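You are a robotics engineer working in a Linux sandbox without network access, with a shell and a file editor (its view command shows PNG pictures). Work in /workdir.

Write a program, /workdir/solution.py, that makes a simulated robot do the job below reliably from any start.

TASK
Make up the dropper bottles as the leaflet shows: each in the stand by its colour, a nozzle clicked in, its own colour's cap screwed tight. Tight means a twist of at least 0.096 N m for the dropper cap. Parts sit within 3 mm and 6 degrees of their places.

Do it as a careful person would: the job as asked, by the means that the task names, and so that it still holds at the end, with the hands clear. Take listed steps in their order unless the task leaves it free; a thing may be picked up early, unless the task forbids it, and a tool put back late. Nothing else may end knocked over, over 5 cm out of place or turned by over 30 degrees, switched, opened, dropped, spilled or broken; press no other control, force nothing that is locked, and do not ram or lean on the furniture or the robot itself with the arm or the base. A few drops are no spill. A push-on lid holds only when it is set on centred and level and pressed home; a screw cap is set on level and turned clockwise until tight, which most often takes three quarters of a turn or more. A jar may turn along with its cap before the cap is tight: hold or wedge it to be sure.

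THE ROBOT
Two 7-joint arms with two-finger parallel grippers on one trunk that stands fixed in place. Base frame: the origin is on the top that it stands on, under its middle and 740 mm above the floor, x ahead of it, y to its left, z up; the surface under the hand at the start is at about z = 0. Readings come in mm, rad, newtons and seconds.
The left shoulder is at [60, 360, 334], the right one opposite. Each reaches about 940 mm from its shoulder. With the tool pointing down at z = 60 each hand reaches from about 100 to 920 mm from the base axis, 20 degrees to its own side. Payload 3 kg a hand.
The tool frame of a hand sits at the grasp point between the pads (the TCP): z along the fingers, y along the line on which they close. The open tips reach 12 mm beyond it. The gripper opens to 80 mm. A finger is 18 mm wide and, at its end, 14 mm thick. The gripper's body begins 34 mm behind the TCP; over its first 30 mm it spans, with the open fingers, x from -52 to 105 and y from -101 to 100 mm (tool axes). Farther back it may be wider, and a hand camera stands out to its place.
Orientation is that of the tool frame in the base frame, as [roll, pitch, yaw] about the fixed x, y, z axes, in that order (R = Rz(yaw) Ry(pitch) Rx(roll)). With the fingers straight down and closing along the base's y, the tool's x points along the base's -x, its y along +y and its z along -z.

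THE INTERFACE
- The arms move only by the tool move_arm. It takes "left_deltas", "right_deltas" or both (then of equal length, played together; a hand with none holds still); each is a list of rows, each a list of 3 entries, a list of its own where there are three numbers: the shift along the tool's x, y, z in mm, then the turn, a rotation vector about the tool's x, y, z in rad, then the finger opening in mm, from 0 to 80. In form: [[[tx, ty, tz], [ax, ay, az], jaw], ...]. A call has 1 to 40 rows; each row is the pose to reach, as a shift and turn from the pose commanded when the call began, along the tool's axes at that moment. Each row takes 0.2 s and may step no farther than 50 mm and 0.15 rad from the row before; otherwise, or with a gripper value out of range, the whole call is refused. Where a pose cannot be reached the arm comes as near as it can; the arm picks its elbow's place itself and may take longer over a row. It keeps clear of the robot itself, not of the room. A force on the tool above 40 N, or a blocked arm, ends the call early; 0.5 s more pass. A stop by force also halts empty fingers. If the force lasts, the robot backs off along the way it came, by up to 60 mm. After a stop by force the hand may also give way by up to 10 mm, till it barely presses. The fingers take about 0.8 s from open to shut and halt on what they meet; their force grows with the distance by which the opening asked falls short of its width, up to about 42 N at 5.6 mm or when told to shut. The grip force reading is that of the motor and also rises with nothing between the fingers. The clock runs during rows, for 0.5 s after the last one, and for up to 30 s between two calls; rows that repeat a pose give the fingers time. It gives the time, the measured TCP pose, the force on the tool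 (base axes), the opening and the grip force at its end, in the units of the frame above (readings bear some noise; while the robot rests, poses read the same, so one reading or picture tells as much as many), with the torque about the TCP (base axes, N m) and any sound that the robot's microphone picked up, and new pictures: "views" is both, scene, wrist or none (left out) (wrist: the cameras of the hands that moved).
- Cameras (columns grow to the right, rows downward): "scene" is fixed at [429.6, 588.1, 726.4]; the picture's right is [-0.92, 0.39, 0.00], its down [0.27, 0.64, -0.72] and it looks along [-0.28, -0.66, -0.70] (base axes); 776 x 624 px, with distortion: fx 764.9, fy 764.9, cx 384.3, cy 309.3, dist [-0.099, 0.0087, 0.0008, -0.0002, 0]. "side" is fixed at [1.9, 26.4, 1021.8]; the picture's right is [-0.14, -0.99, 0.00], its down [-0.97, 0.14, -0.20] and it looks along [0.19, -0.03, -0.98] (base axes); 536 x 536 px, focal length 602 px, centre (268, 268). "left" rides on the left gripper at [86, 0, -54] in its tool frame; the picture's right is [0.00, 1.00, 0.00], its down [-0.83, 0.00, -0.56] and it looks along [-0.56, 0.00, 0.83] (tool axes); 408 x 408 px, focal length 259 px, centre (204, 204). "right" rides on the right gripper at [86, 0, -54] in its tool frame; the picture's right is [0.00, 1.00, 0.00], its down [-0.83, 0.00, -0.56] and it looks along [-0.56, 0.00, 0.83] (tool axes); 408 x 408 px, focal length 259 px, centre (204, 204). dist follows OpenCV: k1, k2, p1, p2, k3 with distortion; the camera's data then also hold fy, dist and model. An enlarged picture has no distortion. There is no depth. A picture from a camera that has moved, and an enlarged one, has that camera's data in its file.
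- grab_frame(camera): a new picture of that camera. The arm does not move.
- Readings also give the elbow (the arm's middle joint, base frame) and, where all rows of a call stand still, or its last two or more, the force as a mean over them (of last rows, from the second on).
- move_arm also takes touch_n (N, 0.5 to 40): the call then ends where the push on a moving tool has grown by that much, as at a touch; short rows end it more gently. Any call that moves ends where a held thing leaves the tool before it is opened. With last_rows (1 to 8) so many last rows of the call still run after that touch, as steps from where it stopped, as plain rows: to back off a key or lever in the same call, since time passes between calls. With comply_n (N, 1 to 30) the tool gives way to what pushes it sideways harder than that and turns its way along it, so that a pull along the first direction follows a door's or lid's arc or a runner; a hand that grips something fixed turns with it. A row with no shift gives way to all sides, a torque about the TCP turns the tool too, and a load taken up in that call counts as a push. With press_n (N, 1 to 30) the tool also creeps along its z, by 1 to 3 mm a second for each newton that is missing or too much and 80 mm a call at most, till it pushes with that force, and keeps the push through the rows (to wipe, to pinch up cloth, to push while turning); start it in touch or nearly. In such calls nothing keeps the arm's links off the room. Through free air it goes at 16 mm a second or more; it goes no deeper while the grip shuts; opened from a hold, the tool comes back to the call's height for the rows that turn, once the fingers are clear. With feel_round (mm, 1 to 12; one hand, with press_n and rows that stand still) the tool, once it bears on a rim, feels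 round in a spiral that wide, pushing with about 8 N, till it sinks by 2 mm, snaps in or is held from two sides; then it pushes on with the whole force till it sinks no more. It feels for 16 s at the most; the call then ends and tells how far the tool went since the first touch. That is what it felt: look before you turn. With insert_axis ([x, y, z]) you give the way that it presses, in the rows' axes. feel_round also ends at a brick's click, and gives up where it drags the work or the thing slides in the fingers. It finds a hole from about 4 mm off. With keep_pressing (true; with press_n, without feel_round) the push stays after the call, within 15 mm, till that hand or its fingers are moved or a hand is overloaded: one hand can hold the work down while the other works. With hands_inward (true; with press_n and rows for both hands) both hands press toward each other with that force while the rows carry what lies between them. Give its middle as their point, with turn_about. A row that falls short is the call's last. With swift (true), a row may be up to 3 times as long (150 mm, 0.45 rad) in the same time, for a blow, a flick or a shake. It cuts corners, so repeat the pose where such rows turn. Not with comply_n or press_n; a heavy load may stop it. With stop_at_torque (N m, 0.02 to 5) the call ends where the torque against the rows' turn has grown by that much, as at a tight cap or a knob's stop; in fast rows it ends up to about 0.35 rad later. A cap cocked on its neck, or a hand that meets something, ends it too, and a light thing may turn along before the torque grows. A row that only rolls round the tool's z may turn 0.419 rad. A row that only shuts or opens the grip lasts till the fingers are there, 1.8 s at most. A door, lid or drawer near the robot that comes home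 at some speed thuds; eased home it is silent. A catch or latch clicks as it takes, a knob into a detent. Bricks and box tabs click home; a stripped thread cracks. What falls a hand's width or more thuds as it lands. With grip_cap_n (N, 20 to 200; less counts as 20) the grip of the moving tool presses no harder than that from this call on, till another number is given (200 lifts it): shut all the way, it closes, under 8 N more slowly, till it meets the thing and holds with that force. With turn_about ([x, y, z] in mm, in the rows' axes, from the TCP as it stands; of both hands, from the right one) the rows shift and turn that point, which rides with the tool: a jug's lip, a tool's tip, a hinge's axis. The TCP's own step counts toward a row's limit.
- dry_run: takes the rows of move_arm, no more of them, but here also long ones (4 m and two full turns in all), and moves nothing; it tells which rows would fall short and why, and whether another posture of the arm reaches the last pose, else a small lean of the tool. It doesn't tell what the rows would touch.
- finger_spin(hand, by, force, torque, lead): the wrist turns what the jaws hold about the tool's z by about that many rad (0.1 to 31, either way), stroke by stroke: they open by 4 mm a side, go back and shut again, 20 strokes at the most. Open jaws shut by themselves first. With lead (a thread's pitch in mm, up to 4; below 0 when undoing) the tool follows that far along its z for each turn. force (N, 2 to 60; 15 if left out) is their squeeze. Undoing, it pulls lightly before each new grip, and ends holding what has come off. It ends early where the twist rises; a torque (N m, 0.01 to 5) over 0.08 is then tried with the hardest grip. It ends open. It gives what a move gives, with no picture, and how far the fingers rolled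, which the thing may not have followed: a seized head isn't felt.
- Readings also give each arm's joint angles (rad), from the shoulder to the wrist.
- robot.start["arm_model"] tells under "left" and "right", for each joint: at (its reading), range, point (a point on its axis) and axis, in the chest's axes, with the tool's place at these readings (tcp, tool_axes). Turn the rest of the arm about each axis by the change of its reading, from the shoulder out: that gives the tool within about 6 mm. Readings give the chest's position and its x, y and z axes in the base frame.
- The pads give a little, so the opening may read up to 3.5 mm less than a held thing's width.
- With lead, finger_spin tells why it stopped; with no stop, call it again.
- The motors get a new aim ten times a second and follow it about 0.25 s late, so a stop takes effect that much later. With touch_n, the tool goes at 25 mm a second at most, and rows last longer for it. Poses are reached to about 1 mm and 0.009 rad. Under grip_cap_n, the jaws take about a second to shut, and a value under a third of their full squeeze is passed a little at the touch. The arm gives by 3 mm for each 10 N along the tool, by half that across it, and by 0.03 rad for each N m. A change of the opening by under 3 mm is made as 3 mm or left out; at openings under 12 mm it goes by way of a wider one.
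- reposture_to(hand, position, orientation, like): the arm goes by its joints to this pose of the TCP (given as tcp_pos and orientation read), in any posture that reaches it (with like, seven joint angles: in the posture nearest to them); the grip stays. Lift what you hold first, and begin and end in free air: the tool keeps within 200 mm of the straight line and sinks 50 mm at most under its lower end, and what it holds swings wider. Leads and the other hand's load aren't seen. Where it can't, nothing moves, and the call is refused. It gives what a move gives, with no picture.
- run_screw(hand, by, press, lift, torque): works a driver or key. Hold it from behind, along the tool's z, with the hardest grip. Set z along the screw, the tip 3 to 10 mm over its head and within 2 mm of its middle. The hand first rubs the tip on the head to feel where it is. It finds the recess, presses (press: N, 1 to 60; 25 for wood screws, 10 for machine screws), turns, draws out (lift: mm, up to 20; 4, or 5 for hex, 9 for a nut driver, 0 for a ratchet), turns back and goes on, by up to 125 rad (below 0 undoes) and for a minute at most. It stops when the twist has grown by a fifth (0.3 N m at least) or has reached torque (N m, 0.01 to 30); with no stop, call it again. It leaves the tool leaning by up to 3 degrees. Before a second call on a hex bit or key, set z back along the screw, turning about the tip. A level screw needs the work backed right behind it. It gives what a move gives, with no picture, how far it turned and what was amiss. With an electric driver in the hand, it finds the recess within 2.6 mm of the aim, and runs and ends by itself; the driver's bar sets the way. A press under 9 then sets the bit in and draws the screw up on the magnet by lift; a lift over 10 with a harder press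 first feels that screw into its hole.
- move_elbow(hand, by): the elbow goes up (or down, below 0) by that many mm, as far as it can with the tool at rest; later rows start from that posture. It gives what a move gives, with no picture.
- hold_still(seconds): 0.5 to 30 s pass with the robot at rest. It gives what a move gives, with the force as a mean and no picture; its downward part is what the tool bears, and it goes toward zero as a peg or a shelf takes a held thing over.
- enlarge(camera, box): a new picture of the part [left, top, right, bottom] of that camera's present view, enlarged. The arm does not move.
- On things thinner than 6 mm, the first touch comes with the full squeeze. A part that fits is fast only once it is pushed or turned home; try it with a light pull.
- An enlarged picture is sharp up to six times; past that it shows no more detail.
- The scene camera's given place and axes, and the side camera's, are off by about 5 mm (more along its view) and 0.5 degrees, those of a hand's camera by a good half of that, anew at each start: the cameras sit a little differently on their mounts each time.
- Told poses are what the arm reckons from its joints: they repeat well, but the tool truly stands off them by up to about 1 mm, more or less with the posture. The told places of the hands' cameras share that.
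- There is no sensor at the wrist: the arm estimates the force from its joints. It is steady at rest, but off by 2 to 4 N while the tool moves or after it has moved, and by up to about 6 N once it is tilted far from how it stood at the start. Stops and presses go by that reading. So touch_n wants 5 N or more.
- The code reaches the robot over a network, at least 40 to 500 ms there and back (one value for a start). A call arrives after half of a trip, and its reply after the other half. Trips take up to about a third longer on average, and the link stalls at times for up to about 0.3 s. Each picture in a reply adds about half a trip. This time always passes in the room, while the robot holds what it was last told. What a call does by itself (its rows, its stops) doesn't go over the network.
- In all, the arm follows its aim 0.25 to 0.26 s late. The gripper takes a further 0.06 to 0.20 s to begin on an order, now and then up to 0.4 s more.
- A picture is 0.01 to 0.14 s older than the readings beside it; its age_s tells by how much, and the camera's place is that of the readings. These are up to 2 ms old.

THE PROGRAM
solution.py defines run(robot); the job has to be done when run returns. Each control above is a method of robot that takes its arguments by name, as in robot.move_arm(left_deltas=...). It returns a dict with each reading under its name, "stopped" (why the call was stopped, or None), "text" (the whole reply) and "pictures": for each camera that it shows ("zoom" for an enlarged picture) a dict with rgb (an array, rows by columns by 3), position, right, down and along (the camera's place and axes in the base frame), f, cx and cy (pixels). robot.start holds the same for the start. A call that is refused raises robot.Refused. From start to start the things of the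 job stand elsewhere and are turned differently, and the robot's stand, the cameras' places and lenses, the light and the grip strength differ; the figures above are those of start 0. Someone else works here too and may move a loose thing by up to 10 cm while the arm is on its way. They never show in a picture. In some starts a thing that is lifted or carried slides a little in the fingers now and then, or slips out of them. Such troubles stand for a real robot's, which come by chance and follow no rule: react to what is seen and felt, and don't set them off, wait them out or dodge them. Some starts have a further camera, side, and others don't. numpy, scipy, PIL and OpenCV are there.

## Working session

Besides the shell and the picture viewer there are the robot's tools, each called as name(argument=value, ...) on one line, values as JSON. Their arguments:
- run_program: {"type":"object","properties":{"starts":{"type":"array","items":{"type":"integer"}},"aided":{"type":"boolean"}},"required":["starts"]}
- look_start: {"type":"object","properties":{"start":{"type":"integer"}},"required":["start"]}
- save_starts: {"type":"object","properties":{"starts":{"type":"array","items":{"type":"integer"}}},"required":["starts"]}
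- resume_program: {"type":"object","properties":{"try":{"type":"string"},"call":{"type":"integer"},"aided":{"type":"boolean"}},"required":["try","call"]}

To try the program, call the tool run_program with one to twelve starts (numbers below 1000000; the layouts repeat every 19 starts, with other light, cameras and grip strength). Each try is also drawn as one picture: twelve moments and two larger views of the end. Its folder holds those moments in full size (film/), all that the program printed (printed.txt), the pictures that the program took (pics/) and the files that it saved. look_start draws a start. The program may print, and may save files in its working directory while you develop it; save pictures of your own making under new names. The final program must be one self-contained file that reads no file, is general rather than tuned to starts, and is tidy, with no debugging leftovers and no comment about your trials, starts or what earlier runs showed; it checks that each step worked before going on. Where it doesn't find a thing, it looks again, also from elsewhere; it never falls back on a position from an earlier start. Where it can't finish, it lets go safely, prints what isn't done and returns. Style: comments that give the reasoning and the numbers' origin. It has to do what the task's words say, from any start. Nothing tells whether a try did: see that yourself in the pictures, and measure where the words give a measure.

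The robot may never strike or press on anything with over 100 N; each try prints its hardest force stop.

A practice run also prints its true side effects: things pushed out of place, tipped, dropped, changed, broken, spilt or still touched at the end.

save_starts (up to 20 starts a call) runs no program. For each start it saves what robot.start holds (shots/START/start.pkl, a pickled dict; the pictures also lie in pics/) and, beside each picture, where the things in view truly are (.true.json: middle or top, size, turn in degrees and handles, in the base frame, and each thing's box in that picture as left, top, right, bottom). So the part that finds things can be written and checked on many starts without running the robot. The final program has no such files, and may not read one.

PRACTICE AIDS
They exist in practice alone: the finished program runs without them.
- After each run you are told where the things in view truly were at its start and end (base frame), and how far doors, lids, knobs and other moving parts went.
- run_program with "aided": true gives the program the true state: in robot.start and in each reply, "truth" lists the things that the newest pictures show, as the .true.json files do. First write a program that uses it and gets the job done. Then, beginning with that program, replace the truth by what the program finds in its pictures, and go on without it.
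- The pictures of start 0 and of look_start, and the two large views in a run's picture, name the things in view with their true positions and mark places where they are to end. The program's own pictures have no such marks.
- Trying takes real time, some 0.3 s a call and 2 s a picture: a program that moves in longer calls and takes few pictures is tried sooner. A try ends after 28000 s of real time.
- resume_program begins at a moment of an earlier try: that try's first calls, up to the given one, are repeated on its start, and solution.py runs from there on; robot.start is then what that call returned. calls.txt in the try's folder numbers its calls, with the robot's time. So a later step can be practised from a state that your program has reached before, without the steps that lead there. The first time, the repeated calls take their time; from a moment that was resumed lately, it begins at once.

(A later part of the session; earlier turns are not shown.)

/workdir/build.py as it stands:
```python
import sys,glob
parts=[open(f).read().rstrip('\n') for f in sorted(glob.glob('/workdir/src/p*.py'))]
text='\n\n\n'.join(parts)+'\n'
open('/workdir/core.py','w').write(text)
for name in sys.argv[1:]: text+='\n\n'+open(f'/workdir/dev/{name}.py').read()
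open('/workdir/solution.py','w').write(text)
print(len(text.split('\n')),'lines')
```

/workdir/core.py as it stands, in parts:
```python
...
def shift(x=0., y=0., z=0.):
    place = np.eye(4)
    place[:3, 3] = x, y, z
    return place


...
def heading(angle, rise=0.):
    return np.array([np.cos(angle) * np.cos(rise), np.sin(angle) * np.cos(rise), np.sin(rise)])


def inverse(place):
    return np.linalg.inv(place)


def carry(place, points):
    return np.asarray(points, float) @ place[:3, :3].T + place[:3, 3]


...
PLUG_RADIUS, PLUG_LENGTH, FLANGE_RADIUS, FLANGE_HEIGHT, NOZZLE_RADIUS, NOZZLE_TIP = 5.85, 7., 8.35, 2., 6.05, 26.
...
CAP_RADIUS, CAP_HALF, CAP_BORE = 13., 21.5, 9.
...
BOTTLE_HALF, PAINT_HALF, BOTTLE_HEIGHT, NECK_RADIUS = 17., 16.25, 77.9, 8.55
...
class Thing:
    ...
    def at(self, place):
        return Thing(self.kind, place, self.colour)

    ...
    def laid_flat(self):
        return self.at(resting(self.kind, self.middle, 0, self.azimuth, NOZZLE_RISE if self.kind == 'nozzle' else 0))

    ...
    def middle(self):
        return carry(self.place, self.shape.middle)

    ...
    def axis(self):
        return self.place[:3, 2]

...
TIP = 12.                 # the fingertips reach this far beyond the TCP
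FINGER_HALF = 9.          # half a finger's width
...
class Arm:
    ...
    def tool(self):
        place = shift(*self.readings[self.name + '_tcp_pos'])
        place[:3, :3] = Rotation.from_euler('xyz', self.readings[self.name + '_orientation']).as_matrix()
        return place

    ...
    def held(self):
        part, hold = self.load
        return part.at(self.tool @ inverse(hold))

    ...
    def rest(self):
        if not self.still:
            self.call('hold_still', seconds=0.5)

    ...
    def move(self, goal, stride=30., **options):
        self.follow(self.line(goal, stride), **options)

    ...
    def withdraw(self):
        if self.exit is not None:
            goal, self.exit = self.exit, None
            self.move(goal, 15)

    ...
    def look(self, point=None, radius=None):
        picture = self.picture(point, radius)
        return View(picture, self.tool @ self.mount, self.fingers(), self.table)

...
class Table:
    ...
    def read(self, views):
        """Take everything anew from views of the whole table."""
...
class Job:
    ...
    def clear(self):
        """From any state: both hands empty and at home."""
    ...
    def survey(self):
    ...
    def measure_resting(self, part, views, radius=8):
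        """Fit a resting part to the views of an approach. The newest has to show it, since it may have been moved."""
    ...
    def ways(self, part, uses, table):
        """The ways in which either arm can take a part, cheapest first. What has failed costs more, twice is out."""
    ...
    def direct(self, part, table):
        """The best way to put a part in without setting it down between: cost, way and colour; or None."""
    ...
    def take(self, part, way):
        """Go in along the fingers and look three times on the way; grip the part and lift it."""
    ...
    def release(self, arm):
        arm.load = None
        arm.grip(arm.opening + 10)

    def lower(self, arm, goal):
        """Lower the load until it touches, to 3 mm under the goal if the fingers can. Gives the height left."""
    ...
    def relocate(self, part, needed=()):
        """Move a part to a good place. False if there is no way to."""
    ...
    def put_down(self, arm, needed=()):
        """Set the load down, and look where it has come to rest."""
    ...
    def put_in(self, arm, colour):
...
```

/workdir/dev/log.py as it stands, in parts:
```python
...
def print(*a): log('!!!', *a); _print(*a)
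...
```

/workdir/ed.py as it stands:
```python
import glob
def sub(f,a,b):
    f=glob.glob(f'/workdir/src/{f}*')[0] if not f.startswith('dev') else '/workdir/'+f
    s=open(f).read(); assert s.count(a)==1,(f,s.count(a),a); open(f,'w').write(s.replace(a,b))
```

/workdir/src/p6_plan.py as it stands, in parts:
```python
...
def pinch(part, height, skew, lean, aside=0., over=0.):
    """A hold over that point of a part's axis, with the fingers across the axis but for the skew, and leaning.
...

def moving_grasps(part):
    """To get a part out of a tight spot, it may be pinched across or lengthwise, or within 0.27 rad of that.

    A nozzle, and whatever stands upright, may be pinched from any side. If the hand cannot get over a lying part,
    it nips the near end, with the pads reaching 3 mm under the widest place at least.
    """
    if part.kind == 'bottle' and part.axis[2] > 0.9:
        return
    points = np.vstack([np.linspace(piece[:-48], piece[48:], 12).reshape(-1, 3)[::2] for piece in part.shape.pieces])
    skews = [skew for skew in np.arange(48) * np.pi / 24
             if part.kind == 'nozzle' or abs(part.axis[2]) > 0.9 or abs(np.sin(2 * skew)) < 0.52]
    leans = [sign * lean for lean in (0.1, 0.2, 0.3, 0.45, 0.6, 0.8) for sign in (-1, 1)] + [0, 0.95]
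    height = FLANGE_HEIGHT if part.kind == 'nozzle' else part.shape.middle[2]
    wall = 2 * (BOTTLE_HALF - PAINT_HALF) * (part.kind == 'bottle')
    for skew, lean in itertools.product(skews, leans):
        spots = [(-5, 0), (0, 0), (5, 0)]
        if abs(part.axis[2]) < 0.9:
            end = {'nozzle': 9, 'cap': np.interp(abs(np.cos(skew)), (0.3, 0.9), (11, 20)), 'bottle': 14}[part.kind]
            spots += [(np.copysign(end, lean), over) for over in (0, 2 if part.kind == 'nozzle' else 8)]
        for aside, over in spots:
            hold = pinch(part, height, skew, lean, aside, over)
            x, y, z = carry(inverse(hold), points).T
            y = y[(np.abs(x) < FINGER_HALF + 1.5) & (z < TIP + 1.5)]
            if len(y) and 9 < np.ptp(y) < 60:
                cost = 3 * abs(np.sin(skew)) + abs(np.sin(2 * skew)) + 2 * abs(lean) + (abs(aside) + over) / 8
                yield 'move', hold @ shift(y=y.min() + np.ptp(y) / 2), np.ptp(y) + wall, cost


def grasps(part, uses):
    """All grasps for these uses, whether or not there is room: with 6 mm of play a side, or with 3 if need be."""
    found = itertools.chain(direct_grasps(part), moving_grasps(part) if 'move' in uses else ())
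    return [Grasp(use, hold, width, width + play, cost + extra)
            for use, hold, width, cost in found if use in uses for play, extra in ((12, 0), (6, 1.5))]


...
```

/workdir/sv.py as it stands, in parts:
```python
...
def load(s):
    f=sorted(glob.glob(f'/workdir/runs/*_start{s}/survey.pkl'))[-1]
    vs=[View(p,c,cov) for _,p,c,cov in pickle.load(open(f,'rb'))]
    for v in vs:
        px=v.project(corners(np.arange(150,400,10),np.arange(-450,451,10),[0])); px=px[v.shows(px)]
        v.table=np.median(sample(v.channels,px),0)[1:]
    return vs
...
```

```bash
cd /workdir && python - <<'E'
import re
s=open('src/p6_plan.py').read()
a=s.index('def moving_grasps'); b=s.index('def grasps(')
new='''def moving_grasps(part):
    """To get a part out of a tight spot, it may be pinched from any side, though best straight across.

    Where the hand cannot get over a lying part, it nips the near end; up to 0.6 radii higher than usual, so that it
    can lean more, the pads still reach under the widest place. A nip is dear, since the part may be squeezed out.
    """
    if part.kind == 'bottle' and part.axis[2] > 0.9:
        return
    points = np.vstack([np.linspace(piece[:-48], piece[48:], 12).reshape(-1, 3)[::2] for piece in part.shape.pieces])
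    leans = [sign * lean for lean in (0.1, 0.2, 0.3, 0.45, 0.6, 0.8) for sign in (-1, 1)] + [0, 0.95]
    height, radius = (FLANGE_HEIGHT, NOZZLE_RADIUS) if part.kind == 'nozzle' else (part.shape.middle[2], CAP_RADIUS)
    wall = 2 * (BOTTLE_HALF - PAINT_HALF) * (part.kind == 'bottle')
    lying = abs(part.axis[2]) < 0.9
    for skew, lean in itertools.product(np.arange(48) * np.pi / 24, leans):
        side = np.copysign(1, lean)
        end = (side * (points - height * Z) @ part.place[:3, :3].T @ heading(part.azimuth + skew)).max()
        nips = [(side * (end - bite), over) for bite in (2, 9) for over in (0, 0.6 * radius) if lying and end > bite + 5]
        # Fingers that close on a cap or a bottle more than 0.27 rad askew turn it before they hold it.
        askew = lying and part.kind != 'nozzle' and abs(np.sin(2 * skew)) > 0.52
        for aside, over in [(-5, 0), (0, 0), (5, 0)] + nips:
            hold = pinch(part, height, skew, lean, aside, over)
            x, y, z = carry(inverse(hold), points).T
            y = y[(np.abs(x) < FINGER_HALF + 1.5) & (z < TIP + 1.5)]
            if len(y) and 9 < np.ptp(y) < 60:
                cost = 3 * abs(np.sin(skew)) + abs(np.sin(2 * skew)) + 2 * abs(lean) + (abs(aside) + over) / 8
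                yield 'move', hold @ shift(y=y.min() + np.ptp(y) / 2), np.ptp(y) + wall, cost + 4 * askew


'''
open('src/p6_plan.py','w').write(s[:a]+new+s[b:])
E
python build.py
export OMP_NUM_THREADS=1 OPENBLAS_NUM_THREADS=1
(PYTHONPATH=.:$PYTHONPATH timeout 560 python /tmp/d7.py 2 > /tmp/mc2.txt 2>&1 &
PYTHONPATH=.:$PYTHONPATH timeout 560 python /tmp/d7.py 3 > /tmp/mc3.txt 2>&1; wait); cat /tmp/mc2.txt /tmp/mc3.txt
```

```text
2174 lines
13 red cap [  50. -140.] mast 82 now:9.0/123 7s
14 nozzle [  93. -230.] mast 18 now:6.6/62 5s
14 red cap [ 162. -301.] base 16 now:8.0/4 4s
14 red cap [ 162. -273.] base 32 now:8.1/76 5s
14 red bottle [558. 174.] leaf 48 now:-/0 nolift:-/0 0s
14 red bottle [561. 141.] leaf 17 now:-/0 nolift:-/0 0s
14 red bottle [549. 202.] clutter 22 now:-/0 nolift:-/0 0s
15 nozzle [24. 74.] mast 17 now:-/0 nolift:8.6/12 9s
15 nozzle [ 54. 199.] mast 53 now:-/0 nolift:-/0 11s
15 red cap [ 68. -44.] mast 6 now:10.0/44 5s
15 red bottle [166. 349.] base 6 now:-/0 nolift:-/0 0s
16 nozzle [78. 13.] mast 14 now:-/0 nolift:-/0 6s
16 nozzle [ 62. -53.] mast 20 now:-/0 nolift:-/0 7s
16 nozzle [ 82. -13.] mast 20 now:-/0 nolift:-/0 6s
17 nozzle [ 86. -43.] mast 25 now:6.7/24 5s
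19 nozzle [ 457. -199.] leaf 6 now:-/0 nolift:-/0 5s
19 red cap [ 171. -363.] base 7 now:13.3/8 4s
19 red cap [ 185. -402.] base 30 now:5.6/92 6s
22 red cap [ 189. -339.] base 26 now:6.7/101 5s
22 red cap [ 111. -232.] mast 15 now:5.9/79 3s
22 red cap [ 153. -275.] base 22 now:7.3/120 5s
22 red cap [ 133. -269.] mast 8 now:12.5/24 4s
22 red bottle [19. 85.] mast 13 now:-/0 nolift:-/0 0s
22 red bottle [11. 86.] mast 12 now:15.3/2 0s
23 nozzle [ 495. -173.] leaf 15 now:5.7/82 5s
23 red cap [ -3. -90.] mast 12 now:-/0 nolift:18.6/2 12s
23 red cap [ 93. -28.] mast 22 now:7.7/62 4s
23 red cap [  36. -183.] mast 56 now:12.6/20 8s
23 red bottle [124. 274.] mast 4 now:12.1/4 0s
24 red cap [563. -99.] leaf 6 now:12.0/36 4s
24 red cap [526. -93.] leaf 6 now:8.7/12 4s
24 red cap [ 543. -105.] leaf 10 now:5.9/73 3s
24 red bottle [163. 359.] base 5 now:12.4/4 0s
26 nozzle [ 55. -45.] mast 7 now:-/0 nolift:-/0 6s
26 red cap [ 181. -349.] base 17 now:6.7/76 5s
27 nozzle [272. -37.] fix 5 now:9.8/16 3s
27 red cap [ 631. -209.] clutter 18 now:12.6/68 4s
27 red cap [ 629. -235.] clutter 18 now:11.4/118 4s
29 red cap [ 156. -289.] base 15 now:8.0/50 5s
30 nozzle [ 171. -336.] base 23 now:-/0 nolift:-/0 6s
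30 red cap [ 586. -260.] leaf 9 now:-/0 nolift:-/0 7s
30 red cap [ 569. -300.] clutter 27 now:14.0/14 4s
30 red cap [ 569. -286.] clutter 18 now:13.0/4 3s
38 blue cap [ 179. -333.] base 18 now:8.2/94 5s
42 yellow cap [ 66. -31.] mast -5 now:14.3/12 4s
```

```bash
cd /workdir && cat dev/pinch.py; cat dev/log.py; ls runs | grep -E '^04[4-7]'; cat runs/047_start4*/printed.txt | cut -c1-200 | head -30
```

```text
def run(robot):
    job = Job(robot); job.clear(); job.survey(); T = job.table
    part = min((p for p in T.parts if p.kind == 'nozzle' and p.axis[2] < 0.5), key=lambda p: np.linalg.norm(p.middle[:2] - (350, -250)))
    _mg = moving_grasps
    job.relocate(part); part = T.parts[-1]
    for skew, lean in PLAN_:
        def mg(part, skew=skew, lean=lean):
            for g in _mg(part):
                tool = part.place @ g[1]; s = np.degrees(np.arcsin(min(1, abs(tool[:3, 1] @ heading(part.azimuth))))); l = angle_between(tool[:3, 2], -Z)
                if abs(s - skew) < 3 and abs(l - lean) < 0.02: yield g
        globals()['moving_grasps'] = mg
        try:
            job.failures.clear(); ways = job.ways(part, ['move'], T)
            if not ways: print('no way', skew, lean); continue
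            way = ways[0]; arm = way.arm; tool = part.place @ way.grasp.hold
            info = f'skew {skew} lean {lean} toward tip {tool[:3, 2] @ heading(part.azimuth):.2f} width {way.grasp.width:.1f}'
            job.take(part, way); w = arm.opening
            arm.move(shift(z=60) @ arm.tool); arm.rest(); arm.move(shift(z=-70) @ arm.tool); arm.rest()
            print('HELD', info, w, arm.opening)
            globals()['moving_grasps'] = _mg
            part, hold = arm.load; job.lower(arm, shift(z=-arm.held.lowest) @ arm.tool); job.release(arm); arm.exit = arm.tool @ shift(z=-90); place = arm.tool @ inverse(hold); arm.withdraw()
            part = part.at(place).laid_flat(); T.parts.append(part); job.measure_resting(part, [arm.look(part.middle, 50)], 25)
        except Trouble as e:
            print('FAILED', info, e); globals()['moving_grasps'] = _mg; spot = part.middle; job.clear(); job.survey()
            part = min((p for p in T.parts if p.kind == 'nozzle'), key=lambda p: np.linalg.norm(p.middle - spot))
PLAN_ = [(s, l) for l in (0.45, 0, 0.8) for s in (30, 45, 60, 75, 90)] + [(45, .3), (60, .3), (45, .6), (52.5, .6)]
import pickle, re, time as _time, sys as _sys, traceback
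np.set_printoptions(precision=2, suppress=True, linewidth=170)
LOGF = open('log.txt', 'w'); _T0 = _time.time(); _print = print
def log(*a): _print(*a, file=LOGF, flush=True)
def print(*a): log('!!!', *a); _print(*a)
def extra(reply):
    return [l for l in reply['text'].split('\n') if l and not l.startswith(('t:', 'left_', 'right_', 'chest', 'left joints', 'right joints', 'head pan'))]
_call = Arm.call
def call(self, control, **a):
    try: r = _call(self, control, **a)
    except Trouble as e: log('   X', self.name, control, e); raise
    h = self.name
    if control != 'hold_still' or extra(r):
        opt = {k: v for k, v in a.items() if not k.endswith('deltas') and k not in ('hand', 'position', 'orientation', 'like')}
        n = len(a.get(h + '_deltas', []))
        dq = np.abs(self.joints - a['like']).max() if 'like' in a else 0
        log(f"      {r['t']:.1f} {h[0]} {control} {n or ''} {opt or ''} p={r[h+'_tcp_pos']} F={r[h+'_contact_force']} Mz={r[h+'_moment'][2]} w={r[h+'_grip_width']}", f'DQ={dq:.2f}' if dq > .05 else '', extra(r) or "")
    return r
Arm.call = call
NDRAW = [0]; FITS = []; INSIDE = [0]
def draw(tag, views, shape=None, place=None, blocks=()):
    ims = []
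    for v in views:
        im = v.rgb[..., ::-1].copy()
        if shape is not None:
            for p in outline(v, shape, place, blocks)[1]: cv2.circle(im, (int(round(p[0])), int(round(p[1]))), 1, (0, 255, 0), -1)
        ims.append(im)
    NDRAW[0] += 1; cv2.imwrite(f'fit{NDRAW[0]:03d}_{tag}.jpg', np.hstack(ims)); return NDRAW[0]
_fit = fit
def fit(views, shape, place, spread=FLAT, reach=3., blocks=(), axes=np.eye(3)):
    r = _fit(views, shape, place, spread, reach, blocks, axes)
    if INSIDE[0] == 1: FITS.append((views, shape, place, spread, reach, blocks, axes, r))
    return r
def quiet(f):
    def g(*a, **k):
        old, INSIDE[0] = INSIDE[0], 2
        try: return f(*a, **k)
        finally: INSIDE[0] = old
    return g
identify = quiet(identify)
def slim(v): return (cv2.imencode('.png', v.rgb)[1], v.focal, v.centre, v.camera, v.covers, v.table)
def watch(name):
    f = getattr(Job, name)
    def g(self, *a, **k):
        old, INSIDE[0] = INSIDE[0], 1; FITS.clear()
        try: return f(self, *a, **k)
        finally:
            INSIDE[0] = old
            if FITS:
                views, shape, start, spread, reach, blocks, axes, (place, match) = max(FITS, key=lambda x: x[-1][1])
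                kind = {id(s): n for n, s in [*SHAPES.items(), ('neck', NECK)]}[id(shape)]
                n = draw(f'{name[8:12]}_{kind}', views[-1:], shape, place, blocks); start = FITS[0][2]
                d = (carry(place, shape.middle) - carry(start, shape.middle)) @ axes; w = rotation_of(place @ inverse(start)) @ axes
                log(f'   {name} {kind} #{n} match={match:.2f} fits={len(FITS)} d={d} w={w} at={place[:3, 3]}')
                pickle.dump((name, kind, [slim(v) for v in views], start, spread, reach, [(b.place, b.half, b.rounding) for b in blocks if isinstance(b, Block)], axes, place, match), open(f'fit{n:03d}.pkl', 'wb'))
                FITS.clear()
    setattr(Job, name, g)
for _n in ('measure_fixtures', 'measure_resting', 'measure_held', 'measure_seat', 'look_at_seat', 'look_at_cap'): watch(_n)
def trace(name, show):
    f = getattr(Job, name)
    def g(self, *a, **k):
        log(f"{name.upper()} t={self.arms[0].readings['t']:.0f} real={_time.time() - _T0:.0f}", show(self, *a)); r = f(self, *a, **k)
        if name in ('press', 'lower'): log('   ->', r)
        return r
    setattr(Job, name, g)
trace('take', lambda s, p, w: f'{p} at {p.middle} axis {p.axis} leans={p.leans} {w.arm.name} {w.grasp.use} open={w.grasp.opening:.0f} cost={w.cost:.1f}')
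for _n in ('hand_over', 'put_in', 'screw'): trace(_n, lambda s, a, c, *r: f'{a.name} {c}')
for _n in ('put_down', 'press', 'lower', 'peel', 'check_hold'): trace(_n, lambda s, a, *r: a.name)
for _n in ('survey', 'clear', 'resume'): trace(_n, lambda s, *r: r)
_close = Job.close
def close(self, arm, part, width):
    try: _close(self, arm, part, width)
    finally:
        ph = ''
        if str(part) == 'cap' and 'truth' in arm.readings:
            T = arm.robot.grab_frame(camera=arm.name)['truth']; c = [t for t in T if 'cap' in t['name'] and np.linalg.norm(t['centre'] - arm.tool[:3, 3]) < 25]
            if c: ph = f"phase={(np.degrees(np.arctan2(arm.tool[1, 0], arm.tool[0, 0])) - c[0]['yaw'] + 15) % 30 - 15:.1f} off={carry(inverse(arm.tool), c[0]['centre']).round(1)}"
        log(f'   close {arm.name} {part} w={arm.opening}', ph)
Job.close = close
_twist = Job.twist
def twist(self, arm, span, free):
    q = arm.joints[6]; r = _twist(self, arm, span, free); log(f'   twist span={span:.1f} free={free:.1f} turned={abs(arm.joints[6] - q):.2f} w={arm.opening} -> {r}'); return r
Job.twist = twist
_read = Table.read; NREAD = [0]
def read(self, views):
    NREAD[0] += 1; pickle.dump(([slim(v) for v in views], self.stage, self.dots), open(f'survey{NREAD[0]}.pkl', 'wb'))
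    quiet(_read)(self, views)
    log('   table', self.dots, self.stand.place[:2, 3], [f'{p} {p.middle.round()} {"L" * p.leans}' for p in self.parts], 'missing', self.missing())
Table.read = read
_search = Table.search
def search(self, views):
    quiet(_search)(self, views)
    log('   table searched', [f'{p} {p.middle.round()} {p.axis} {"L" * p.leans}' for p in self.parts], 'missing', self.missing())
Table.search = search
_run = run
def run(robot):
    pickle.dump(dict(robot.start, pictures=None), open('readings.pkl', 'wb'))
    try: _run(robot)
    except Exception: log(traceback.format_exc()); raise
    log('END', _time.time() - _T0)
045_start48
046_start42
046_start44
046_start48
047_start40
047_start44
HELD skew 30 lean 0.45 toward tip 0.38 width 19.3 15.4 15.4
HELD skew 45 lean 0.45 toward tip 0.31 width 26.4 15.4 15.4
HELD skew 60 lean 0.45 toward tip 0.22 width 30.9 15.7 15.4
HELD skew 75 lean 0.45 toward tip 0.11 width 33.0 15.1 15.1
HELD skew 90 lean 0.45 toward tip -0.00 width 33.5 19.4 19.4
HELD skew 30 lean 0 toward tip -0.00 width 18.5 14.8 14.8
HELD skew 45 lean 0 toward tip 0.00 width 23.1 15.4 15.4
HELD skew 60 lean 0 toward tip -0.00 width 24.1 19.1 19.1
no way 75 0
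no way 90 0
HELD skew 30 lean 0.8 toward tip 0.62 width 21.6 14.8 14.8
no way 45 0.8
no way 60 0.8
no way 75 0.8
no way 90 0.8
HELD skew 45 lean 0.3 toward tip 0.21 width 24.8 15.7 15.7
HELD skew 60 lean 0.3 toward tip 0.15 width 31.0 15.4 15.4
no way 45 0.6
no way 52.5 0.6
HELD skew 30 lean 0.45 toward tip 0.38 width 18.5 14.8 14.8
HELD skew 45 lean 0.45 toward tip -0.31 width 22.2 16.0 16.0
HELD skew 60 lean 0.45 toward tip 0.22 width 31.0 18.5 18.5
HELD skew 75 lean 0.45 toward tip 0.11 width 33.0 19.4 19.4
no way 90 0.45
HELD skew 30 lean 0 toward tip 0.00 width 18.5 15.3 15.3
HELD skew 45 lean 0 toward tip 0.00 width 23.1 16.2 16.2
HELD skew 60 lean 0 toward tip -0.00 width 30.9 16.4 16.4
no way 75 0
no way 90 0
no way 30 0.8
```

```bash
cd /workdir && cat > dev/nip.py <<'E'
def run(robot):
    job = Job(robot); job.clear(); job.survey(); T = job.table
    kind, plan = PLANS[robot.start['left_tcp_pos'][1] > SPLIT]
    part = min((p for p in T.parts if p.kind == kind and p.axis[2] < 0.5), key=lambda p: np.linalg.norm(p.middle[:2] - (350, -250)))
    _mg, _pinch, last = moving_grasps, pinch, []
    def pinch_(part, height, skew, lean, aside=0., over=0.):
        last[:] = skew, lean, aside, over
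        return _pinch(part, height, skew, lean, aside, over)
    globals()['pinch'] = pinch_
    job.relocate(part); part = T.parts[-1]
    for skew, lean, shallow, over in plan:
        def mg(part):
            got = []
            for g in _mg(part):
                s = np.degrees(np.arcsin(abs(np.sin(last[0]))))
                if abs(s - skew) < 3 and abs(last[1] - lean) < 0.02 and abs(last[2]) > 5.01 and (last[3] > 0) == over: got.append((round(last[0], 3), abs(last[2]), g))
            for s in {g[0] for g in got}:
                yield sorted((g for g in got if g[0] == s), key=lambda g: g[1])[-shallow][2]
        globals()['moving_grasps'] = mg
        info = f'{kind} skew {skew} lean {lean} shallow {shallow} over {over}'
        try:
            job.failures.clear(); ways = job.ways(part, ['move'], T)
            if not ways: print('no way', info); continue
            way = ways[0]; arm = way.arm; tool = part.place @ way.grasp.hold; before = part.middle
            info += f' tip {tool[:3, 2] @ heading(part.azimuth):.2f} width {way.grasp.width:.1f} z {tool[2, 3]:.0f}'
            job.take(part, way); w = arm.opening
            arm.move(shift(z=60) @ arm.tool); arm.rest(); arm.move(shift(z=-70) @ arm.tool); arm.rest(); w2 = arm.opening
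            globals()['moving_grasps'] = _mg
            part, hold = arm.load; left = job.lower(arm, shift(z=-arm.held.lowest) @ arm.tool); job.release(arm); arm.exit = arm.tool @ shift(z=-90); place = arm.tool @ inverse(hold); arm.withdraw()
            part = part.at(place).laid_flat(); T.parts.append(part); job.measure_resting(part, [arm.look(part.middle, 50)], 25)
            print('HELD', info, w, w2, f'left {left:.1f} moved {np.linalg.norm(part.middle - before):.0f}')
        except Trouble as e:
            globals()['moving_grasps'] = _mg; spot = part.middle; job.clear(); job.survey()
            part = min((p for p in T.parts if p.kind == kind), key=lambda p: np.linalg.norm(p.middle - spot))
            print('FAILED', info, e, f'moved {np.linalg.norm(part.middle - spot):.0f}')
    job.clear()
SPLIT = -1e9
CAPS = [(0, .95, 1, 1), (0, -.45, 1, 0), (90, .95, 1, 1), (90, -.45, 1, 0), (45, .95, 1, 1), (45, -.45, 1, 0), (45, .95, 0, 1), (45, -.45, 0, 1), (22.5, .8, 1, 1), (67.5, .8, 1, 1), (30, -.45, 1, 1), (60, -.45, 1, 1), (45, 0, 1, 0), (90, -.6, 1, 1), (0, -.6, 1, 1)]
NOZ = [(0, .8, 1, 1), (0, -.45, 1, 0), (0, -.45, 0, 1), (30, .8, 1, 1), (30, -.45, 1, 1), (45, .8, 1, 1), (45, -.45, 1, 0), (60, -.45, 1, 1), (90, .6, 1, 0), (90, -.45, 1, 1), (90, .8, 1, 1), (0, .45, 0, 0)]
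PLANS = {True: ('cap', CAPS), False: ('nozzle', NOZ)}
E
python - <<'E'
import pickle,glob
for n in (19,40,44,38,63,65,66,68,69):
    f=sorted(glob.glob(f'/workdir/runs/*_start{n}/printed.txt'))
    print(n,[open(x).read()[:60] for x in f][-2:], [pickle.load(open(x,'rb'))['left_tcp_pos'] for x in glob.glob(f'/workdir/runs/*_start{n}/readings.pkl')][:1])
E
```

```text
19 ['the left arm was stopped: stopped (left hand): the arm was b', 'at stop: max x of balls [624. 635. 644. 584. 488. 387. 296. '] [[478.3, 82.1, 253.1]]
40 ['All three bottles are made up.\n', 'HELD skew 30 lean 0.45 toward tip 0.38 width 19.3 15.4 15.4\n'] [[487.4, 163.7, 347.2]]
44 ['parts hidden; looking again\nstopped after nozzles\n', 'HELD skew 30 lean 0.45 toward tip 0.38 width 18.5 14.8 14.8\n'] [[544.5, 243.6, 324.2]]
38 ['the red bottle is not home; looking again\nthe left arm fell '] [[507.6, 78.7, 250.0]]
63 ['the red cap is no longer where it was; looking again\nthe yel'] []
65 ['All three bottles are made up.\n'] []
66 ['the nozzle slipped out of the left hand; looking again\nthe y'] []
68 ['the left arm fell short by 14 mm and 0.06 rad; planning anew'] []
69 ['All three bottles are made up.\n'] []
```

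```bash
cd /workdir && python - <<'E'
s=open('dev/nip.py').read()
s=s.replace("SPLIT = -1e9","SPLIT = 200")
s=s.replace("    job.clear()\nSPLIT","""    job.clear()
    if kind == 'nozzle':
        _dg = direct_grasps
        def dg(part):
            for g in _dg(part):
                if part.kind != 'bottle' or (g[2] > 30 and np.hypot(*g[1][:2, 3]) > 5): yield g
        globals()['direct_grasps'] = dg
        for k in range(3):
            try:
                part = [p for p in T.parts if p.kind == 'bottle'][0]
                ways = job.ways(part, ['fit'], T); plan = job.direct(part, T)
                print(part, len(ways), plan and plan[0])
                if plan: job.take(part, plan[1]); job.put_in(plan[1].arm, plan[2]); print('put in')
                elif ways: job.take(part, ways[0]); globals()['direct_grasps'] = _dg; job.put_down(ways[0].arm); print('put down', T.parts[-1].axis); globals()['direct_grasps'] = dg
            except Trouble as e: print('FAILED', e); job.clear(); job.survey()
        job.clear()
SPLIT""")
open('dev/nip.py','w').write(s)
E
python build.py nip
```

```text
2231 lines
```

run_program(starts=[44,40])

```text
start 44: the program ran to its end; ended at 820 s after 679 calls; force stops 0; side effects: none; picture: runs/051_start44/film.png
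truly, at the start (base frame, mm): bottle stand middle [257.0, 11.0, 13.0], turned -154.0 degrees; paint bottle middle [90.0, 156.0, 39.0], turned -97.0 degrees; paint bottle middle [446.0, 189.0, 39.0], turned -82.0 degrees; paint bottle middle [287.0, 207.0, 39.0], turned 149.0 degrees; dropper nozzle middle [417.0, 10.0, 6.0], turned 158.0 degrees; dropper cap middle [488.0, -328.0, 13.0], turned 4.0 degrees; dropper nozzle middle [456.0, -127.0, 6.0], turned -50.0 degrees; dropper cap middle [206.0, -234.0, 13.0], turned 48.0 degrees; dropper nozzle middle [476.0, -268.0, 6.0], turned -62.0 degrees; dropper cap middle [378.0, -305.0, 13.0], turned -96.0 degrees; box lid middle [595.0, 460.0, 147.0], turned -90.0 degrees; storage box middle [595.0, 460.0, 76.0], turned -90.0 degrees; paint pot middle [630.0, -470.0, 44.0], turned -93.0 degrees; dropper leaflet middle [609.0, 6.0, 133.0], turned -88.0 degrees; paint pot middle [580.0, -560.0, 44.0], turned -66.0 degrees; nozzle holder middle [330.0, -175.0, 8.0], turned -90.0 degrees
truly, at the end (base frame, mm): bottle stand middle [257.0, 11.0, 13.0], turned -154.0 degrees; paint bottle middle [90.0, 156.0, 39.0], turned -97.0 degrees; paint bottle middle [446.0, 189.0, 39.0], turned -82.0 degrees; paint bottle middle [287.0, 207.0, 39.0], turned 149.0 degrees; dropper nozzle middle [417.0, 10.0, 6.0], turned 158.0 degrees; dropper cap middle [488.0, -328.0, 13.0], turned 4.0 degrees; dropper nozzle middle [456.0, -127.0, 6.0], turned -50.0 degrees; dropper cap middle [206.0, -234.0, 13.0], turned 48.0 degrees; dropper nozzle middle [476.0, -268.0, 6.0], turned -62.0 degrees; dropper cap middle [246.0, -416.0, 13.0], turned -9.0 degrees
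no way cap skew 0 lean 0.95 shallow 1 over 1
HELD cap skew 0 lean -0.45 shallow 1 over 0 tip -0.43 width 25.9 z 17 24.8 24.8 left -0.6 moved 1
no way cap skew 90 lean 0.95 shallow 1 over 1
HELD cap skew 90 lean -0.45 shallow 1 over 0 tip -0.00 width 43.1 z 16 42.7 42.7 left -0.5 moved 1
no way cap skew 45 lean 0.95 shallow 1 over 1
FAILED cap skew 45 lean -0.45 shallow 1 over 0 tip -0.31 width 22.9 z 16 the left hand did not get hold of the blue cap moved 14
no way cap skew 45 lean 0.95 shallow 0 over 1
FAILED cap skew 45 lean -0.45 shallow 0 over 1 tip -0.31 width 36.6 z 24 the left hand did not get hold of the blue cap moved 56
FAILED cap skew 22.5 lean 0.8 shallow 1 over 1 tip -0.66 width 26.4 z 23 the left hand did not get hold of the blue cap moved 15
FAILED cap skew 67.5 lean 0.8 shallow 1 over 1 tip -0.27 width 37.0 z 24 the left hand did not get hold of the blue cap moved 19
FAILED cap skew 30 lean -0.45 shallow 1 over 1 tip -0.38 width 28.3 z 24 the left hand did not get hold of the blue cap moved 16
FAILED cap skew 60 lean -0.45 shallow 1 over 1 tip 0.22 width 28.4 z 24 the right hand did not get hold of the blue cap moved 19
no way cap skew 45 lean 0 shallow 1 over 0
no way cap skew 90 lean -0.6 shallow 1 over 1
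no way cap skew 0 lean -0.6 shallow 1 over 1

start 40: the program ran to its end; ended at 408 s after 286 calls; force stops 0; side effects: none; picture: runs/051_start40/film.png
truly, at the start (base frame, mm): bottle stand middle [368.0, 42.0, 13.0], turned -118.0 degrees; paint bottle middle [329.0, 236.0, 39.0], turned -64.0 degrees; paint bottle middle [436.0, 192.0, 39.0], turned 87.0 degrees; paint bottle middle [234.0, 31.0, 39.0], turned 86.0 degrees; dropper nozzle middle [148.0, -57.0, 6.0], turned -152.0 degrees; dropper cap middle [386.0, -292.0, 13.0], turned 40.0 degrees; dropper nozzle middle [343.0, -211.0, 6.0], turned -112.0 degrees; dropper cap middle [274.0, -299.0, 13.0], turned 141.0 degrees; dropper nozzle middle [431.0, -164.0, 6.0], turned -180.0 degrees; dropper cap middle [215.0, -212.0, 13.0], turned -67.0 degrees; dropper leaflet middle [599.0, 20.0, 133.0], turned -86.0 degrees; paint pot middle [630.0, -470.0, 44.0], turned -93.0 degrees; box lid middle [595.0, 460.0, 147.0], turned -90.0 degrees; nozzle holder middle [330.0, -175.0, 8.0], turned -90.0 degrees; paint pot middle [580.0, -560.0, 44.0], turned -66.0 degrees; storage box middle [595.0, 460.0, 76.0], turned -90.0 degrees
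truly, at the end (base frame, mm): bottle stand middle [368.0, 42.0, 13.0], turned -118.0 degrees; paint bottle middle [406.0, 94.0, 43.0], turned -118.0 degrees; paint bottle middle [436.0, 192.0, 39.0], turned 87.0 degrees; paint bottle middle [346.0, -18.0, 43.0], turned 152.0 degrees; dropper nozzle middle [148.0, -57.0, 6.0], turned -152.0 degrees; dropper cap middle [386.0, -292.0, 13.0], turned 40.0 degrees; dropper nozzle middle [224.0, -76.0, 6.0], turned -178.0 degrees; dropper cap middle [274.0, -299.0, 13.0], turned 141.0 degrees; dropper nozzle middle [431.0, -164.0, 6.0], turned -180.0 degrees; dropper cap middle [215.0, -212.0, 13.0], turned -67.0 degrees
no way nozzle skew 0 lean 0.8 shallow 1 over 1
no way nozzle skew 0 lean -0.45 shallow 1 over 0
no way nozzle skew 0 lean -0.45 shallow 0 over 1
no way nozzle skew 30 lean 0.8 shallow 1 over 1
no way nozzle skew 30 lean -0.45 shallow 1 over 1
no way nozzle skew 45 lean 0.8 shallow 1 over 1
no way nozzle skew 45 lean -0.45 shallow 1 over 0
no way nozzle skew 60 lean -0.45 shallow 1 over 1
HELD nozzle skew 90 lean 0.6 shallow 1 over 0 tip -0.00 width 24.3 z 16 18.0 17.7 left 0.3 moved 3
no way nozzle skew 90 lean -0.45 shallow 1 over 1
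no way nozzle skew 90 lean 0.8 shallow 1 over 1
HELD nozzle skew 0 lean 0.45 shallow 0 over 0 tip 0.43 width 16.7 z 16 15.4 15.4 left -0.1 moved 1
blue bottle 12 8.309583695164953
put in
red bottle 6 8.378261153434645
put in
yellow bottle 0 None
```

```bash
cd /workdir && python - <<'E'
from ed import sub
sub('p6','+ [0, 0.95]','+ [0, 0.9]')
s=open('dev/nip.py').read()
s=s.replace("abs(last[2]) > 5.01 and (last[3] > 0) == over","(abs(last[2]) > 5.01 if shallow < 2 else last[2] == np.copysign(5, lean)) and (last[3] > 0) == over").replace("[-shallow][2]","[-(shallow % 2)][2]")
a=s.index('CAPS = ')
s=s[:a]+'''CAPS = [(0, .9, 1, 1), (90, .9, 1, 1), (15, .8, 1, 1), (75, .8, 1, 1), (15, -.45, 1, 0), (75, -.45, 1, 0), (0, -.45, 1, 1), (90, -.45, 1, 1), (45, -.45, 2, 0), (30, .6, 2, 0), (60, .6, 2, 0), (45, -.45, 0, 0)]
NOZ = [(45, .6, 2, 0), (30, -.45, 2, 0), (60, -.45, 2, 0), (22.5, -.45, 0, 0), (67.5, -.45, 0, 0), (30, .6, 0, 0), (60, .6, 0, 0), (45, .6, 0, 0), (15, -.45, 1, 1), (75, -.45, 1, 1), (15, .9, 0, 1), (75, .9, 0, 1)]
PLANS = {True: ('cap', CAPS), False: ('cap', NOZ)}
'''
open('dev/nip.py','w').write(s)
E
python build.py nip
```

```text
2231 lines
```

run_program(starts=[44,40])

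```text
start 44: the program ran to its end; ended at 794 s after 540 calls; force stops 0; side effects: none; picture: runs/052_start44/film.png
truly, at the start (base frame, mm): bottle stand middle [257.0, 11.0, 13.0], turned -154.0 degrees; paint bottle middle [90.0, 156.0, 39.0], turned -97.0 degrees; paint bottle middle [446.0, 189.0, 39.0], turned -82.0 degrees; paint bottle middle [287.0, 207.0, 39.0], turned 149.0 degrees; dropper nozzle middle [417.0, 10.0, 6.0], turned 158.0 degrees; dropper cap middle [488.0, -328.0, 13.0], turned 4.0 degrees; dropper nozzle middle [456.0, -127.0, 6.0], turned -50.0 degrees; dropper cap middle [206.0, -234.0, 13.0], turned 48.0 degrees; dropper nozzle middle [476.0, -268.0, 6.0], turned -62.0 degrees; dropper cap middle [378.0, -305.0, 13.0], turned -96.0 degrees; box lid middle [595.0, 460.0, 147.0], turned -90.0 degrees; storage box middle [595.0, 460.0, 76.0], turned -90.0 degrees; paint pot middle [630.0, -470.0, 44.0], turned -93.0 degrees; dropper leaflet middle [609.0, 6.0, 133.0], turned -88.0 degrees; paint pot middle [580.0, -560.0, 44.0], turned -66.0 degrees; nozzle holder middle [330.0, -175.0, 8.0], turned -90.0 degrees
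truly, at the end (base frame, mm): bottle stand middle [257.0, 11.0, 13.0], turned -154.0 degrees; paint bottle middle [90.0, 156.0, 39.0], turned -97.0 degrees; paint bottle middle [446.0, 189.0, 39.0], turned -82.0 degrees; paint bottle middle [287.0, 207.0, 39.0], turned 149.0 degrees; dropper nozzle middle [417.0, 10.0, 6.0], turned 158.0 degrees; dropper cap middle [488.0, -328.0, 13.0], turned 4.0 degrees; dropper nozzle middle [456.0, -127.0, 6.0], turned -50.0 degrees; dropper cap middle [206.0, -234.0, 13.0], turned 48.0 degrees; dropper nozzle middle [476.0, -268.0, 6.0], turned -62.0 degrees; dropper cap middle [318.0, -398.0, 13.0], turned 146.0 degrees
HELD cap skew 0 lean 0.9 shallow 1 over 1 tip -0.78 width 25.9 z 23 24.7 24.7 left -0.1 moved 2
HELD cap skew 90 lean 0.9 shallow 1 over 1 tip 0.00 width 43.0 z 23 42.7 42.7 left 0.4 moved 24
HELD cap skew 15 lean 0.8 shallow 1 over 1 tip -0.69 width 26.8 z 23 24.7 24.7 left -1.7 moved 3
HELD cap skew 75 lean 0.8 shallow 1 over 1 tip -0.19 width 44.2 z 24 42.8 42.8 left -0.6 moved 2
HELD cap skew 15 lean -0.45 shallow 1 over 0 tip -0.42 width 27.9 z 16 25.2 25.2 left -0.3 moved 4
HELD cap skew 75 lean -0.45 shallow 1 over 0 tip -0.11 width 43.1 z 16 44.3 44.3 left -0.1 moved 2
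HELD cap skew 0 lean -0.45 shallow 1 over 1 tip -0.43 width 25.9 z 24 24.5 24.5 left 1.1 moved 1
HELD cap skew 90 lean -0.45 shallow 1 over 1 tip 0.00 width 43.0 z 24 42.7 42.7 left -0.9 moved 2
HELD cap skew 45 lean -0.45 shallow 2 over 0 tip -0.31 width 47.7 z 17 47.2 47.2 left -0.4 moved 0
HELD cap skew 30 lean 0.6 shallow 2 over 0 tip -0.49 width 39.3 z 16 24.8 24.8 left 0.2 moved 10
HELD cap skew 60 lean 0.6 shallow 2 over 0 tip -0.28 width 49.3 z 16 49.0 49.0 left -0.2 moved 6
HELD cap skew 45 lean -0.45 shallow 0 over 0 tip -0.31 width 39.3 z 16 25.6 25.6 left -0.7 moved 12

start 40: the program ran to its end; ended at 874 s after 606 calls; force stops 0; side effects: none; picture: runs/052_start40/film.png
truly, at the start (base frame, mm): bottle stand middle [368.0, 42.0, 13.0], turned -118.0 degrees; paint bottle middle [329.0, 236.0, 39.0], turned -64.0 degrees; paint bottle middle [436.0, 192.0, 39.0], turned 87.0 degrees; paint bottle middle [234.0, 31.0, 39.0], turned 86.0 degrees; dropper nozzle middle [148.0, -57.0, 6.0], turned -152.0 degrees; dropper cap middle [386.0, -292.0, 13.0], turned 40.0 degrees; dropper nozzle middle [343.0, -211.0, 6.0], turned -112.0 degrees; dropper cap middle [274.0, -299.0, 13.0], turned 141.0 degrees; dropper nozzle middle [431.0, -164.0, 6.0], turned -180.0 degrees; dropper cap middle [215.0, -212.0, 13.0], turned -67.0 degrees; dropper leaflet middle [599.0, 20.0, 133.0], turned -86.0 degrees; paint pot middle [630.0, -470.0, 44.0], turned -93.0 degrees; box lid middle [595.0, 460.0, 147.0], turned -90.0 degrees; nozzle holder middle [330.0, -175.0, 8.0], turned -90.0 degrees; paint pot middle [580.0, -560.0, 44.0], turned -66.0 degrees; storage box middle [595.0, 460.0, 76.0], turned -90.0 degrees
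truly, at the end (base frame, mm): bottle stand middle [368.0, 42.0, 13.0], turned -118.0 degrees; paint bottle middle [329.0, 236.0, 39.0], turned -64.0 degrees; paint bottle middle [436.0, 192.0, 39.0], turned 87.0 degrees; paint bottle middle [234.0, 31.0, 39.0], turned 86.0 degrees; dropper nozzle middle [148.0, -57.0, 6.0], turned -152.0 degrees; dropper cap middle [458.0, -403.0, 13.0], turned 151.0 degrees; dropper nozzle middle [343.0, -211.0, 6.0], turned -112.0 degrees; dropper cap middle [274.0, -299.0, 13.0], turned 141.0 degrees; dropper nozzle middle [431.0, -164.0, 6.0], turned -180.0 degrees; dropper cap middle [215.0, -212.0, 13.0], turned -67.0 degrees
HELD cap skew 45 lean 0.6 shallow 2 over 0 tip 0.40 width 47.7 z 17 24.9 24.9 left -0.2 moved 17
HELD cap skew 30 lean -0.45 shallow 2 over 0 tip 0.38 width 40.5 z 17 24.9 24.9 left -0.2 moved 4
HELD cap skew 60 lean -0.45 shallow 2 over 0 tip 0.22 width 49.3 z 17 49.0 49.0 left -0.4 moved 1
HELD cap skew 22.5 lean -0.45 shallow 0 over 0 tip 0.40 width 32.5 z 17 24.6 24.6 left -0.6 moved 7
HELD cap skew 67.5 lean -0.45 shallow 0 over 0 tip 0.17 width 44.4 z 17 42.3 42.3 left 0.1 moved 7
HELD cap skew 30 lean 0.6 shallow 0 over 0 tip 0.49 width 33.6 z 16 24.9 24.9 left -0.4 moved 11
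FAILED cap skew 60 lean 0.6 shallow 0 over 0 tip 0.28 width 49.2 z 16 the left hand did not get hold of the red cap moved 44
HELD cap skew 45 lean 0.6 shallow 0 over 0 tip 0.40 width 39.4 z 16 24.9 24.9 left 0.2 moved 12
HELD cap skew 15 lean -0.45 shallow 1 over 1 tip 0.42 width 28.1 z 24 24.4 24.4 left 0.7 moved 4
no way cap skew 75 lean -0.45 shallow 1 over 1
HELD cap skew 15 lean 0.9 shallow 0 over 1 tip 0.76 width 28.9 z 23 24.6 24.6 left -0.2 moved 5
HELD cap skew 75 lean 0.9 shallow 0 over 1 tip 0.20 width 46.6 z 23 42.3 42.3 left -0.0 moved 5
```

```bash
cd /workdir && python - <<'E'
s=open('src/p6_plan.py').read()
a=s.index('def moving_grasps'); b=s.index('def grasps(')
new='''def moving_grasps(part):
    """To get a part out of a tight spot, it may be pinched from any side, though best straight across.

    Where the hand cannot get over a lying part, it nips the near end, with the TCP 9 or only 2 mm within it. It can
    lean more if it stays higher; up to 0.6 radii higher, the pads still reach under the widest place.
    """
    if part.kind == 'bottle' and part.axis[2] > 0.9:
        return
    points = np.vstack([np.linspace(piece[:-48], piece[48:], 12).reshape(-1, 3)[::2] for piece in part.shape.pieces])
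    leans = [sign * lean for lean in (0.1, 0.2, 0.3, 0.45, 0.6, 0.8) for sign in (-1, 1)] + [0, 0.9]
    height, radius = (FLANGE_HEIGHT, NOZZLE_RADIUS) if part.kind == 'nozzle' else (part.shape.middle[2], CAP_RADIUS)
    wall = 2 * (BOTTLE_HALF - PAINT_HALF) * (part.kind == 'bottle')
    lying = abs(part.axis[2]) < 0.9
    for skew, lean in itertools.product(np.arange(48) * np.pi / 24, leans):
        # More than 0.27 rad askew, the fingers meet a cap or a bottle at its corners, and a slight nip squeezes it out.
        askew = lying and part.kind != 'nozzle' and abs(np.sin(2 * skew)) > 0.52
        nips = [(9, 0)] if askew else itertools.product((9, 2), (0, 0.6 * radius)) if lying else []
        side = np.copysign(1, lean)
        end = (side * (points - height * Z) @ part.place[:3, :3].T @ heading(part.azimuth + skew)).max()
        spots = [(-5, 0), (0, 0), (5, 0)] + [(side * (end - bite), over) for bite, over in nips if end - bite > 5]
        for aside, over in spots:
            hold = pinch(part, height, skew, lean, aside, over)
            x, y, z = carry(inverse(hold), points).T
            y = y[(np.abs(x) < FINGER_HALF + 1.5) & (z < TIP + 1.5)]
            if len(y) and 9 < np.ptp(y) < 60:
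                cost = 3 * abs(np.sin(skew)) + abs(np.sin(2 * skew)) + 2 * abs(lean) + (abs(aside) + over) / 8
                yield 'move', hold @ shift(y=y.min() + np.ptp(y) / 2), np.ptp(y) + wall, cost + 3 * askew


'''
open('src/p6_plan.py','w').write(s[:a]+new+s[b:])
E
python build.py; sed -i 's/for name,f in ((.now.,ap),.*/for name,f in (("now",ap),):/' /tmp/d7.py
export OMP_NUM_THREADS=1 OPENBLAS_NUM_THREADS=1
(PYTHONPATH=.:$PYTHONPATH timeout 560 python /tmp/d7.py 2 > /tmp/mc2.txt 2>&1 &
PYTHONPATH=.:$PYTHONPATH timeout 560 python /tmp/d7.py 3 > /tmp/mc3.txt 2>&1; wait); cat /tmp/mc2.txt /tmp/mc3.txt | grep -e '-/0'; cat /tmp/mc2.txt /tmp/mc3.txt | grep -vc -e '-/0'; tail -2 /tmp/mc3.txt
```

```text
2175 lines
14 red bottle [558. 174.] leaf 48 now:-/0 0s
14 red bottle [561. 141.] leaf 17 now:-/0 0s
14 red bottle [549. 202.] clutter 22 now:-/0 0s
15 nozzle [24. 74.] mast 17 now:-/0 5s
15 nozzle [ 54. 199.] mast 53 now:-/0 6s
15 red bottle [166. 349.] base 6 now:-/0 0s
16 nozzle [78. 13.] mast 14 now:-/0 3s
16 nozzle [ 62. -53.] mast 20 now:-/0 4s
16 nozzle [ 82. -13.] mast 20 now:-/0 4s
19 nozzle [ 457. -199.] leaf 6 now:-/0 3s
19 red cap [ 171. -363.] base 7 now:-/0 3s
22 red bottle [19. 85.] mast 13 now:-/0 0s
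23 red cap [ -3. -90.] mast 12 now:-/0 5s
26 nozzle [ 55. -45.] mast 7 now:-/0 3s
30 nozzle [ 171. -336.] base 23 now:-/0 3s
30 red cap [ 586. -260.] leaf 9 now:-/0 3s
42 yellow cap [ 66. -31.] mast -5 now:-/0 4s
28
38 blue cap [ 179. -333.] base 18 now:8.2/18 4s
42 yellow cap [ 66. -31.] mast -5 now:-/0 4s
```

```bash
cd /workdir && export OMP_NUM_THREADS=1 OPENBLAS_NUM_THREADS=1
(timeout 570 python -u t_mock.py q 12 13 14 15 16 17 19 22 > /tmp/a.txt 2>&1 &
timeout 570 python -u t_mock.py q 23 24 26 27 29 30 37 > /tmp/b.txt 2>&1; wait); cut -c1-150 /tmp/a.txt /tmp/b.txt
```

```text
== 12 ok 43 
   nozzle[470. -22.] r:move/17/2.5 >>>>PUT[ 340. -320.] 
   nozzle[107.  34.] r:move/17/7.1 >>>PUT[ 300. -240.] 
== 13 ok 37 
   nozzle[ 430. -138.] l:move/18/3.2 >>>PUT[ 460. -360.] 
   nozzle[221. -94.] l:move/17/0.3 >>PUT[220. -80.] 
== 14 ok 61 
   red cap[ 346. -383.] l:move/26/0.4 >>>PUT[ 380. -360.] 
   nozzle[ 369. -184.] l:move/31/3.8 >>>>PUT[340. 120.] 
   nozzle[ 154. -246.] l:move/29/4.4 >>>PUT[340. 280.] 
   yellow cap[ 248. -323.] l:move/28/1.3 >>>>>PUT[380.  40.] 
   blue cap[ 413. -223.] l:move/32/2.0 >>>PUT[380. 200.] 
== 15 ok 43 
   nozzle[460.  28.] r:move/33/3.8 >>>>PUT[ 380. -240.] 
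   nozzle[ 97. 127.] r:move/17/2.5 >>>>PUT[ 300. -120.] 
   yellow cap[110. -22.] l:move/43/6.8 >>>>>PUT[ 300. -200.] 
== 16 ok 47 
   nozzle[ 306. -110.] l:move/22/4.3 >>>>PUT[ 340. -360.] 
   nozzle[126.   5.] r:move/13/5.5 >>>>>>PUT[ 420. -280.] 
   nozzle[322. -42.] r:move/31/4.6 >>PUT[380.  40.] 
== 17 ok 37 
   nozzle[169. -54.] l:move/17/0.4 >>PUT[220. -80.] 
   yellow cap[ 123. -226.] l:move/46/6.0 >>>>>PUT[ 380. -360.] 
there is no free way for the left arm; planning anew
== 19 ok 50 
   yellow cap[ 257. -365.] l:move/43/3.3 >>>PUT[ 460. -320.] 
   nozzle[ 137. -170.] l:move/33/4.2 >>>PUT[300.  80.] 
   nozzle[326. -87.] l:move/17/1.8 >>>>>>PUT[300. 120.] 
== 22 ok 30 
   nozzle[415.  12.] r:move/33/3.6 >>>>PUT[340. 360.] 
   red cap[ 402. -242.] l:move/26/0.3 >>>PUT[ 420. -320.] 
== 23 ok 49 
   nozzle[200. -95.] l:move/17/0.3 >>>>PUT[ 340. -360.] 
   yellow cap[  85. -121.] l:move/26/0.7 >>>>>>PUT[ 460. -320.] 
== 24 ok 38 
   nozzle[426. -48.] r:move/17/1.8 >>>>>PUT[ 420. -320.] 
   yellow cap[ 219. -246.] l:move/26/1.2 >>>PUT[ 300. -240.] 
== 26 ok 32 
   yellow cap[ 233. -269.] l:move/43/3.3 >>PUT[ 340. -360.] 
== 27 ok 37 
   nozzle[356. -54.] l:move/32/3.8 >>>>PUT[ 340. -360.] 
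== 29 ok 33 
   nozzle[ 438. -164.] l:move/33/3.3 >>>PUT[460. 200.] 
== 30 ok 47 
   nozzle[ 227. -269.] l:move/33/3.5 >>>PUT[ 340. -120.] 
   red cap[ 527. -289.] l:move/46/4.8 >>>>>PUT[340. 280.] 
   yellow cap[ 174. -202.] l:move/43/3.5 >>>PUT[ 220. -160.] 
== 37 ok 45 
   nozzle[ 263. -169.] l:move/17/0.3 >>>PUT[380. 200.] 
   nozzle[ 342. -179.] l:move/9/3.2 >>>>>>>PUT[ 420. -120.] 
```

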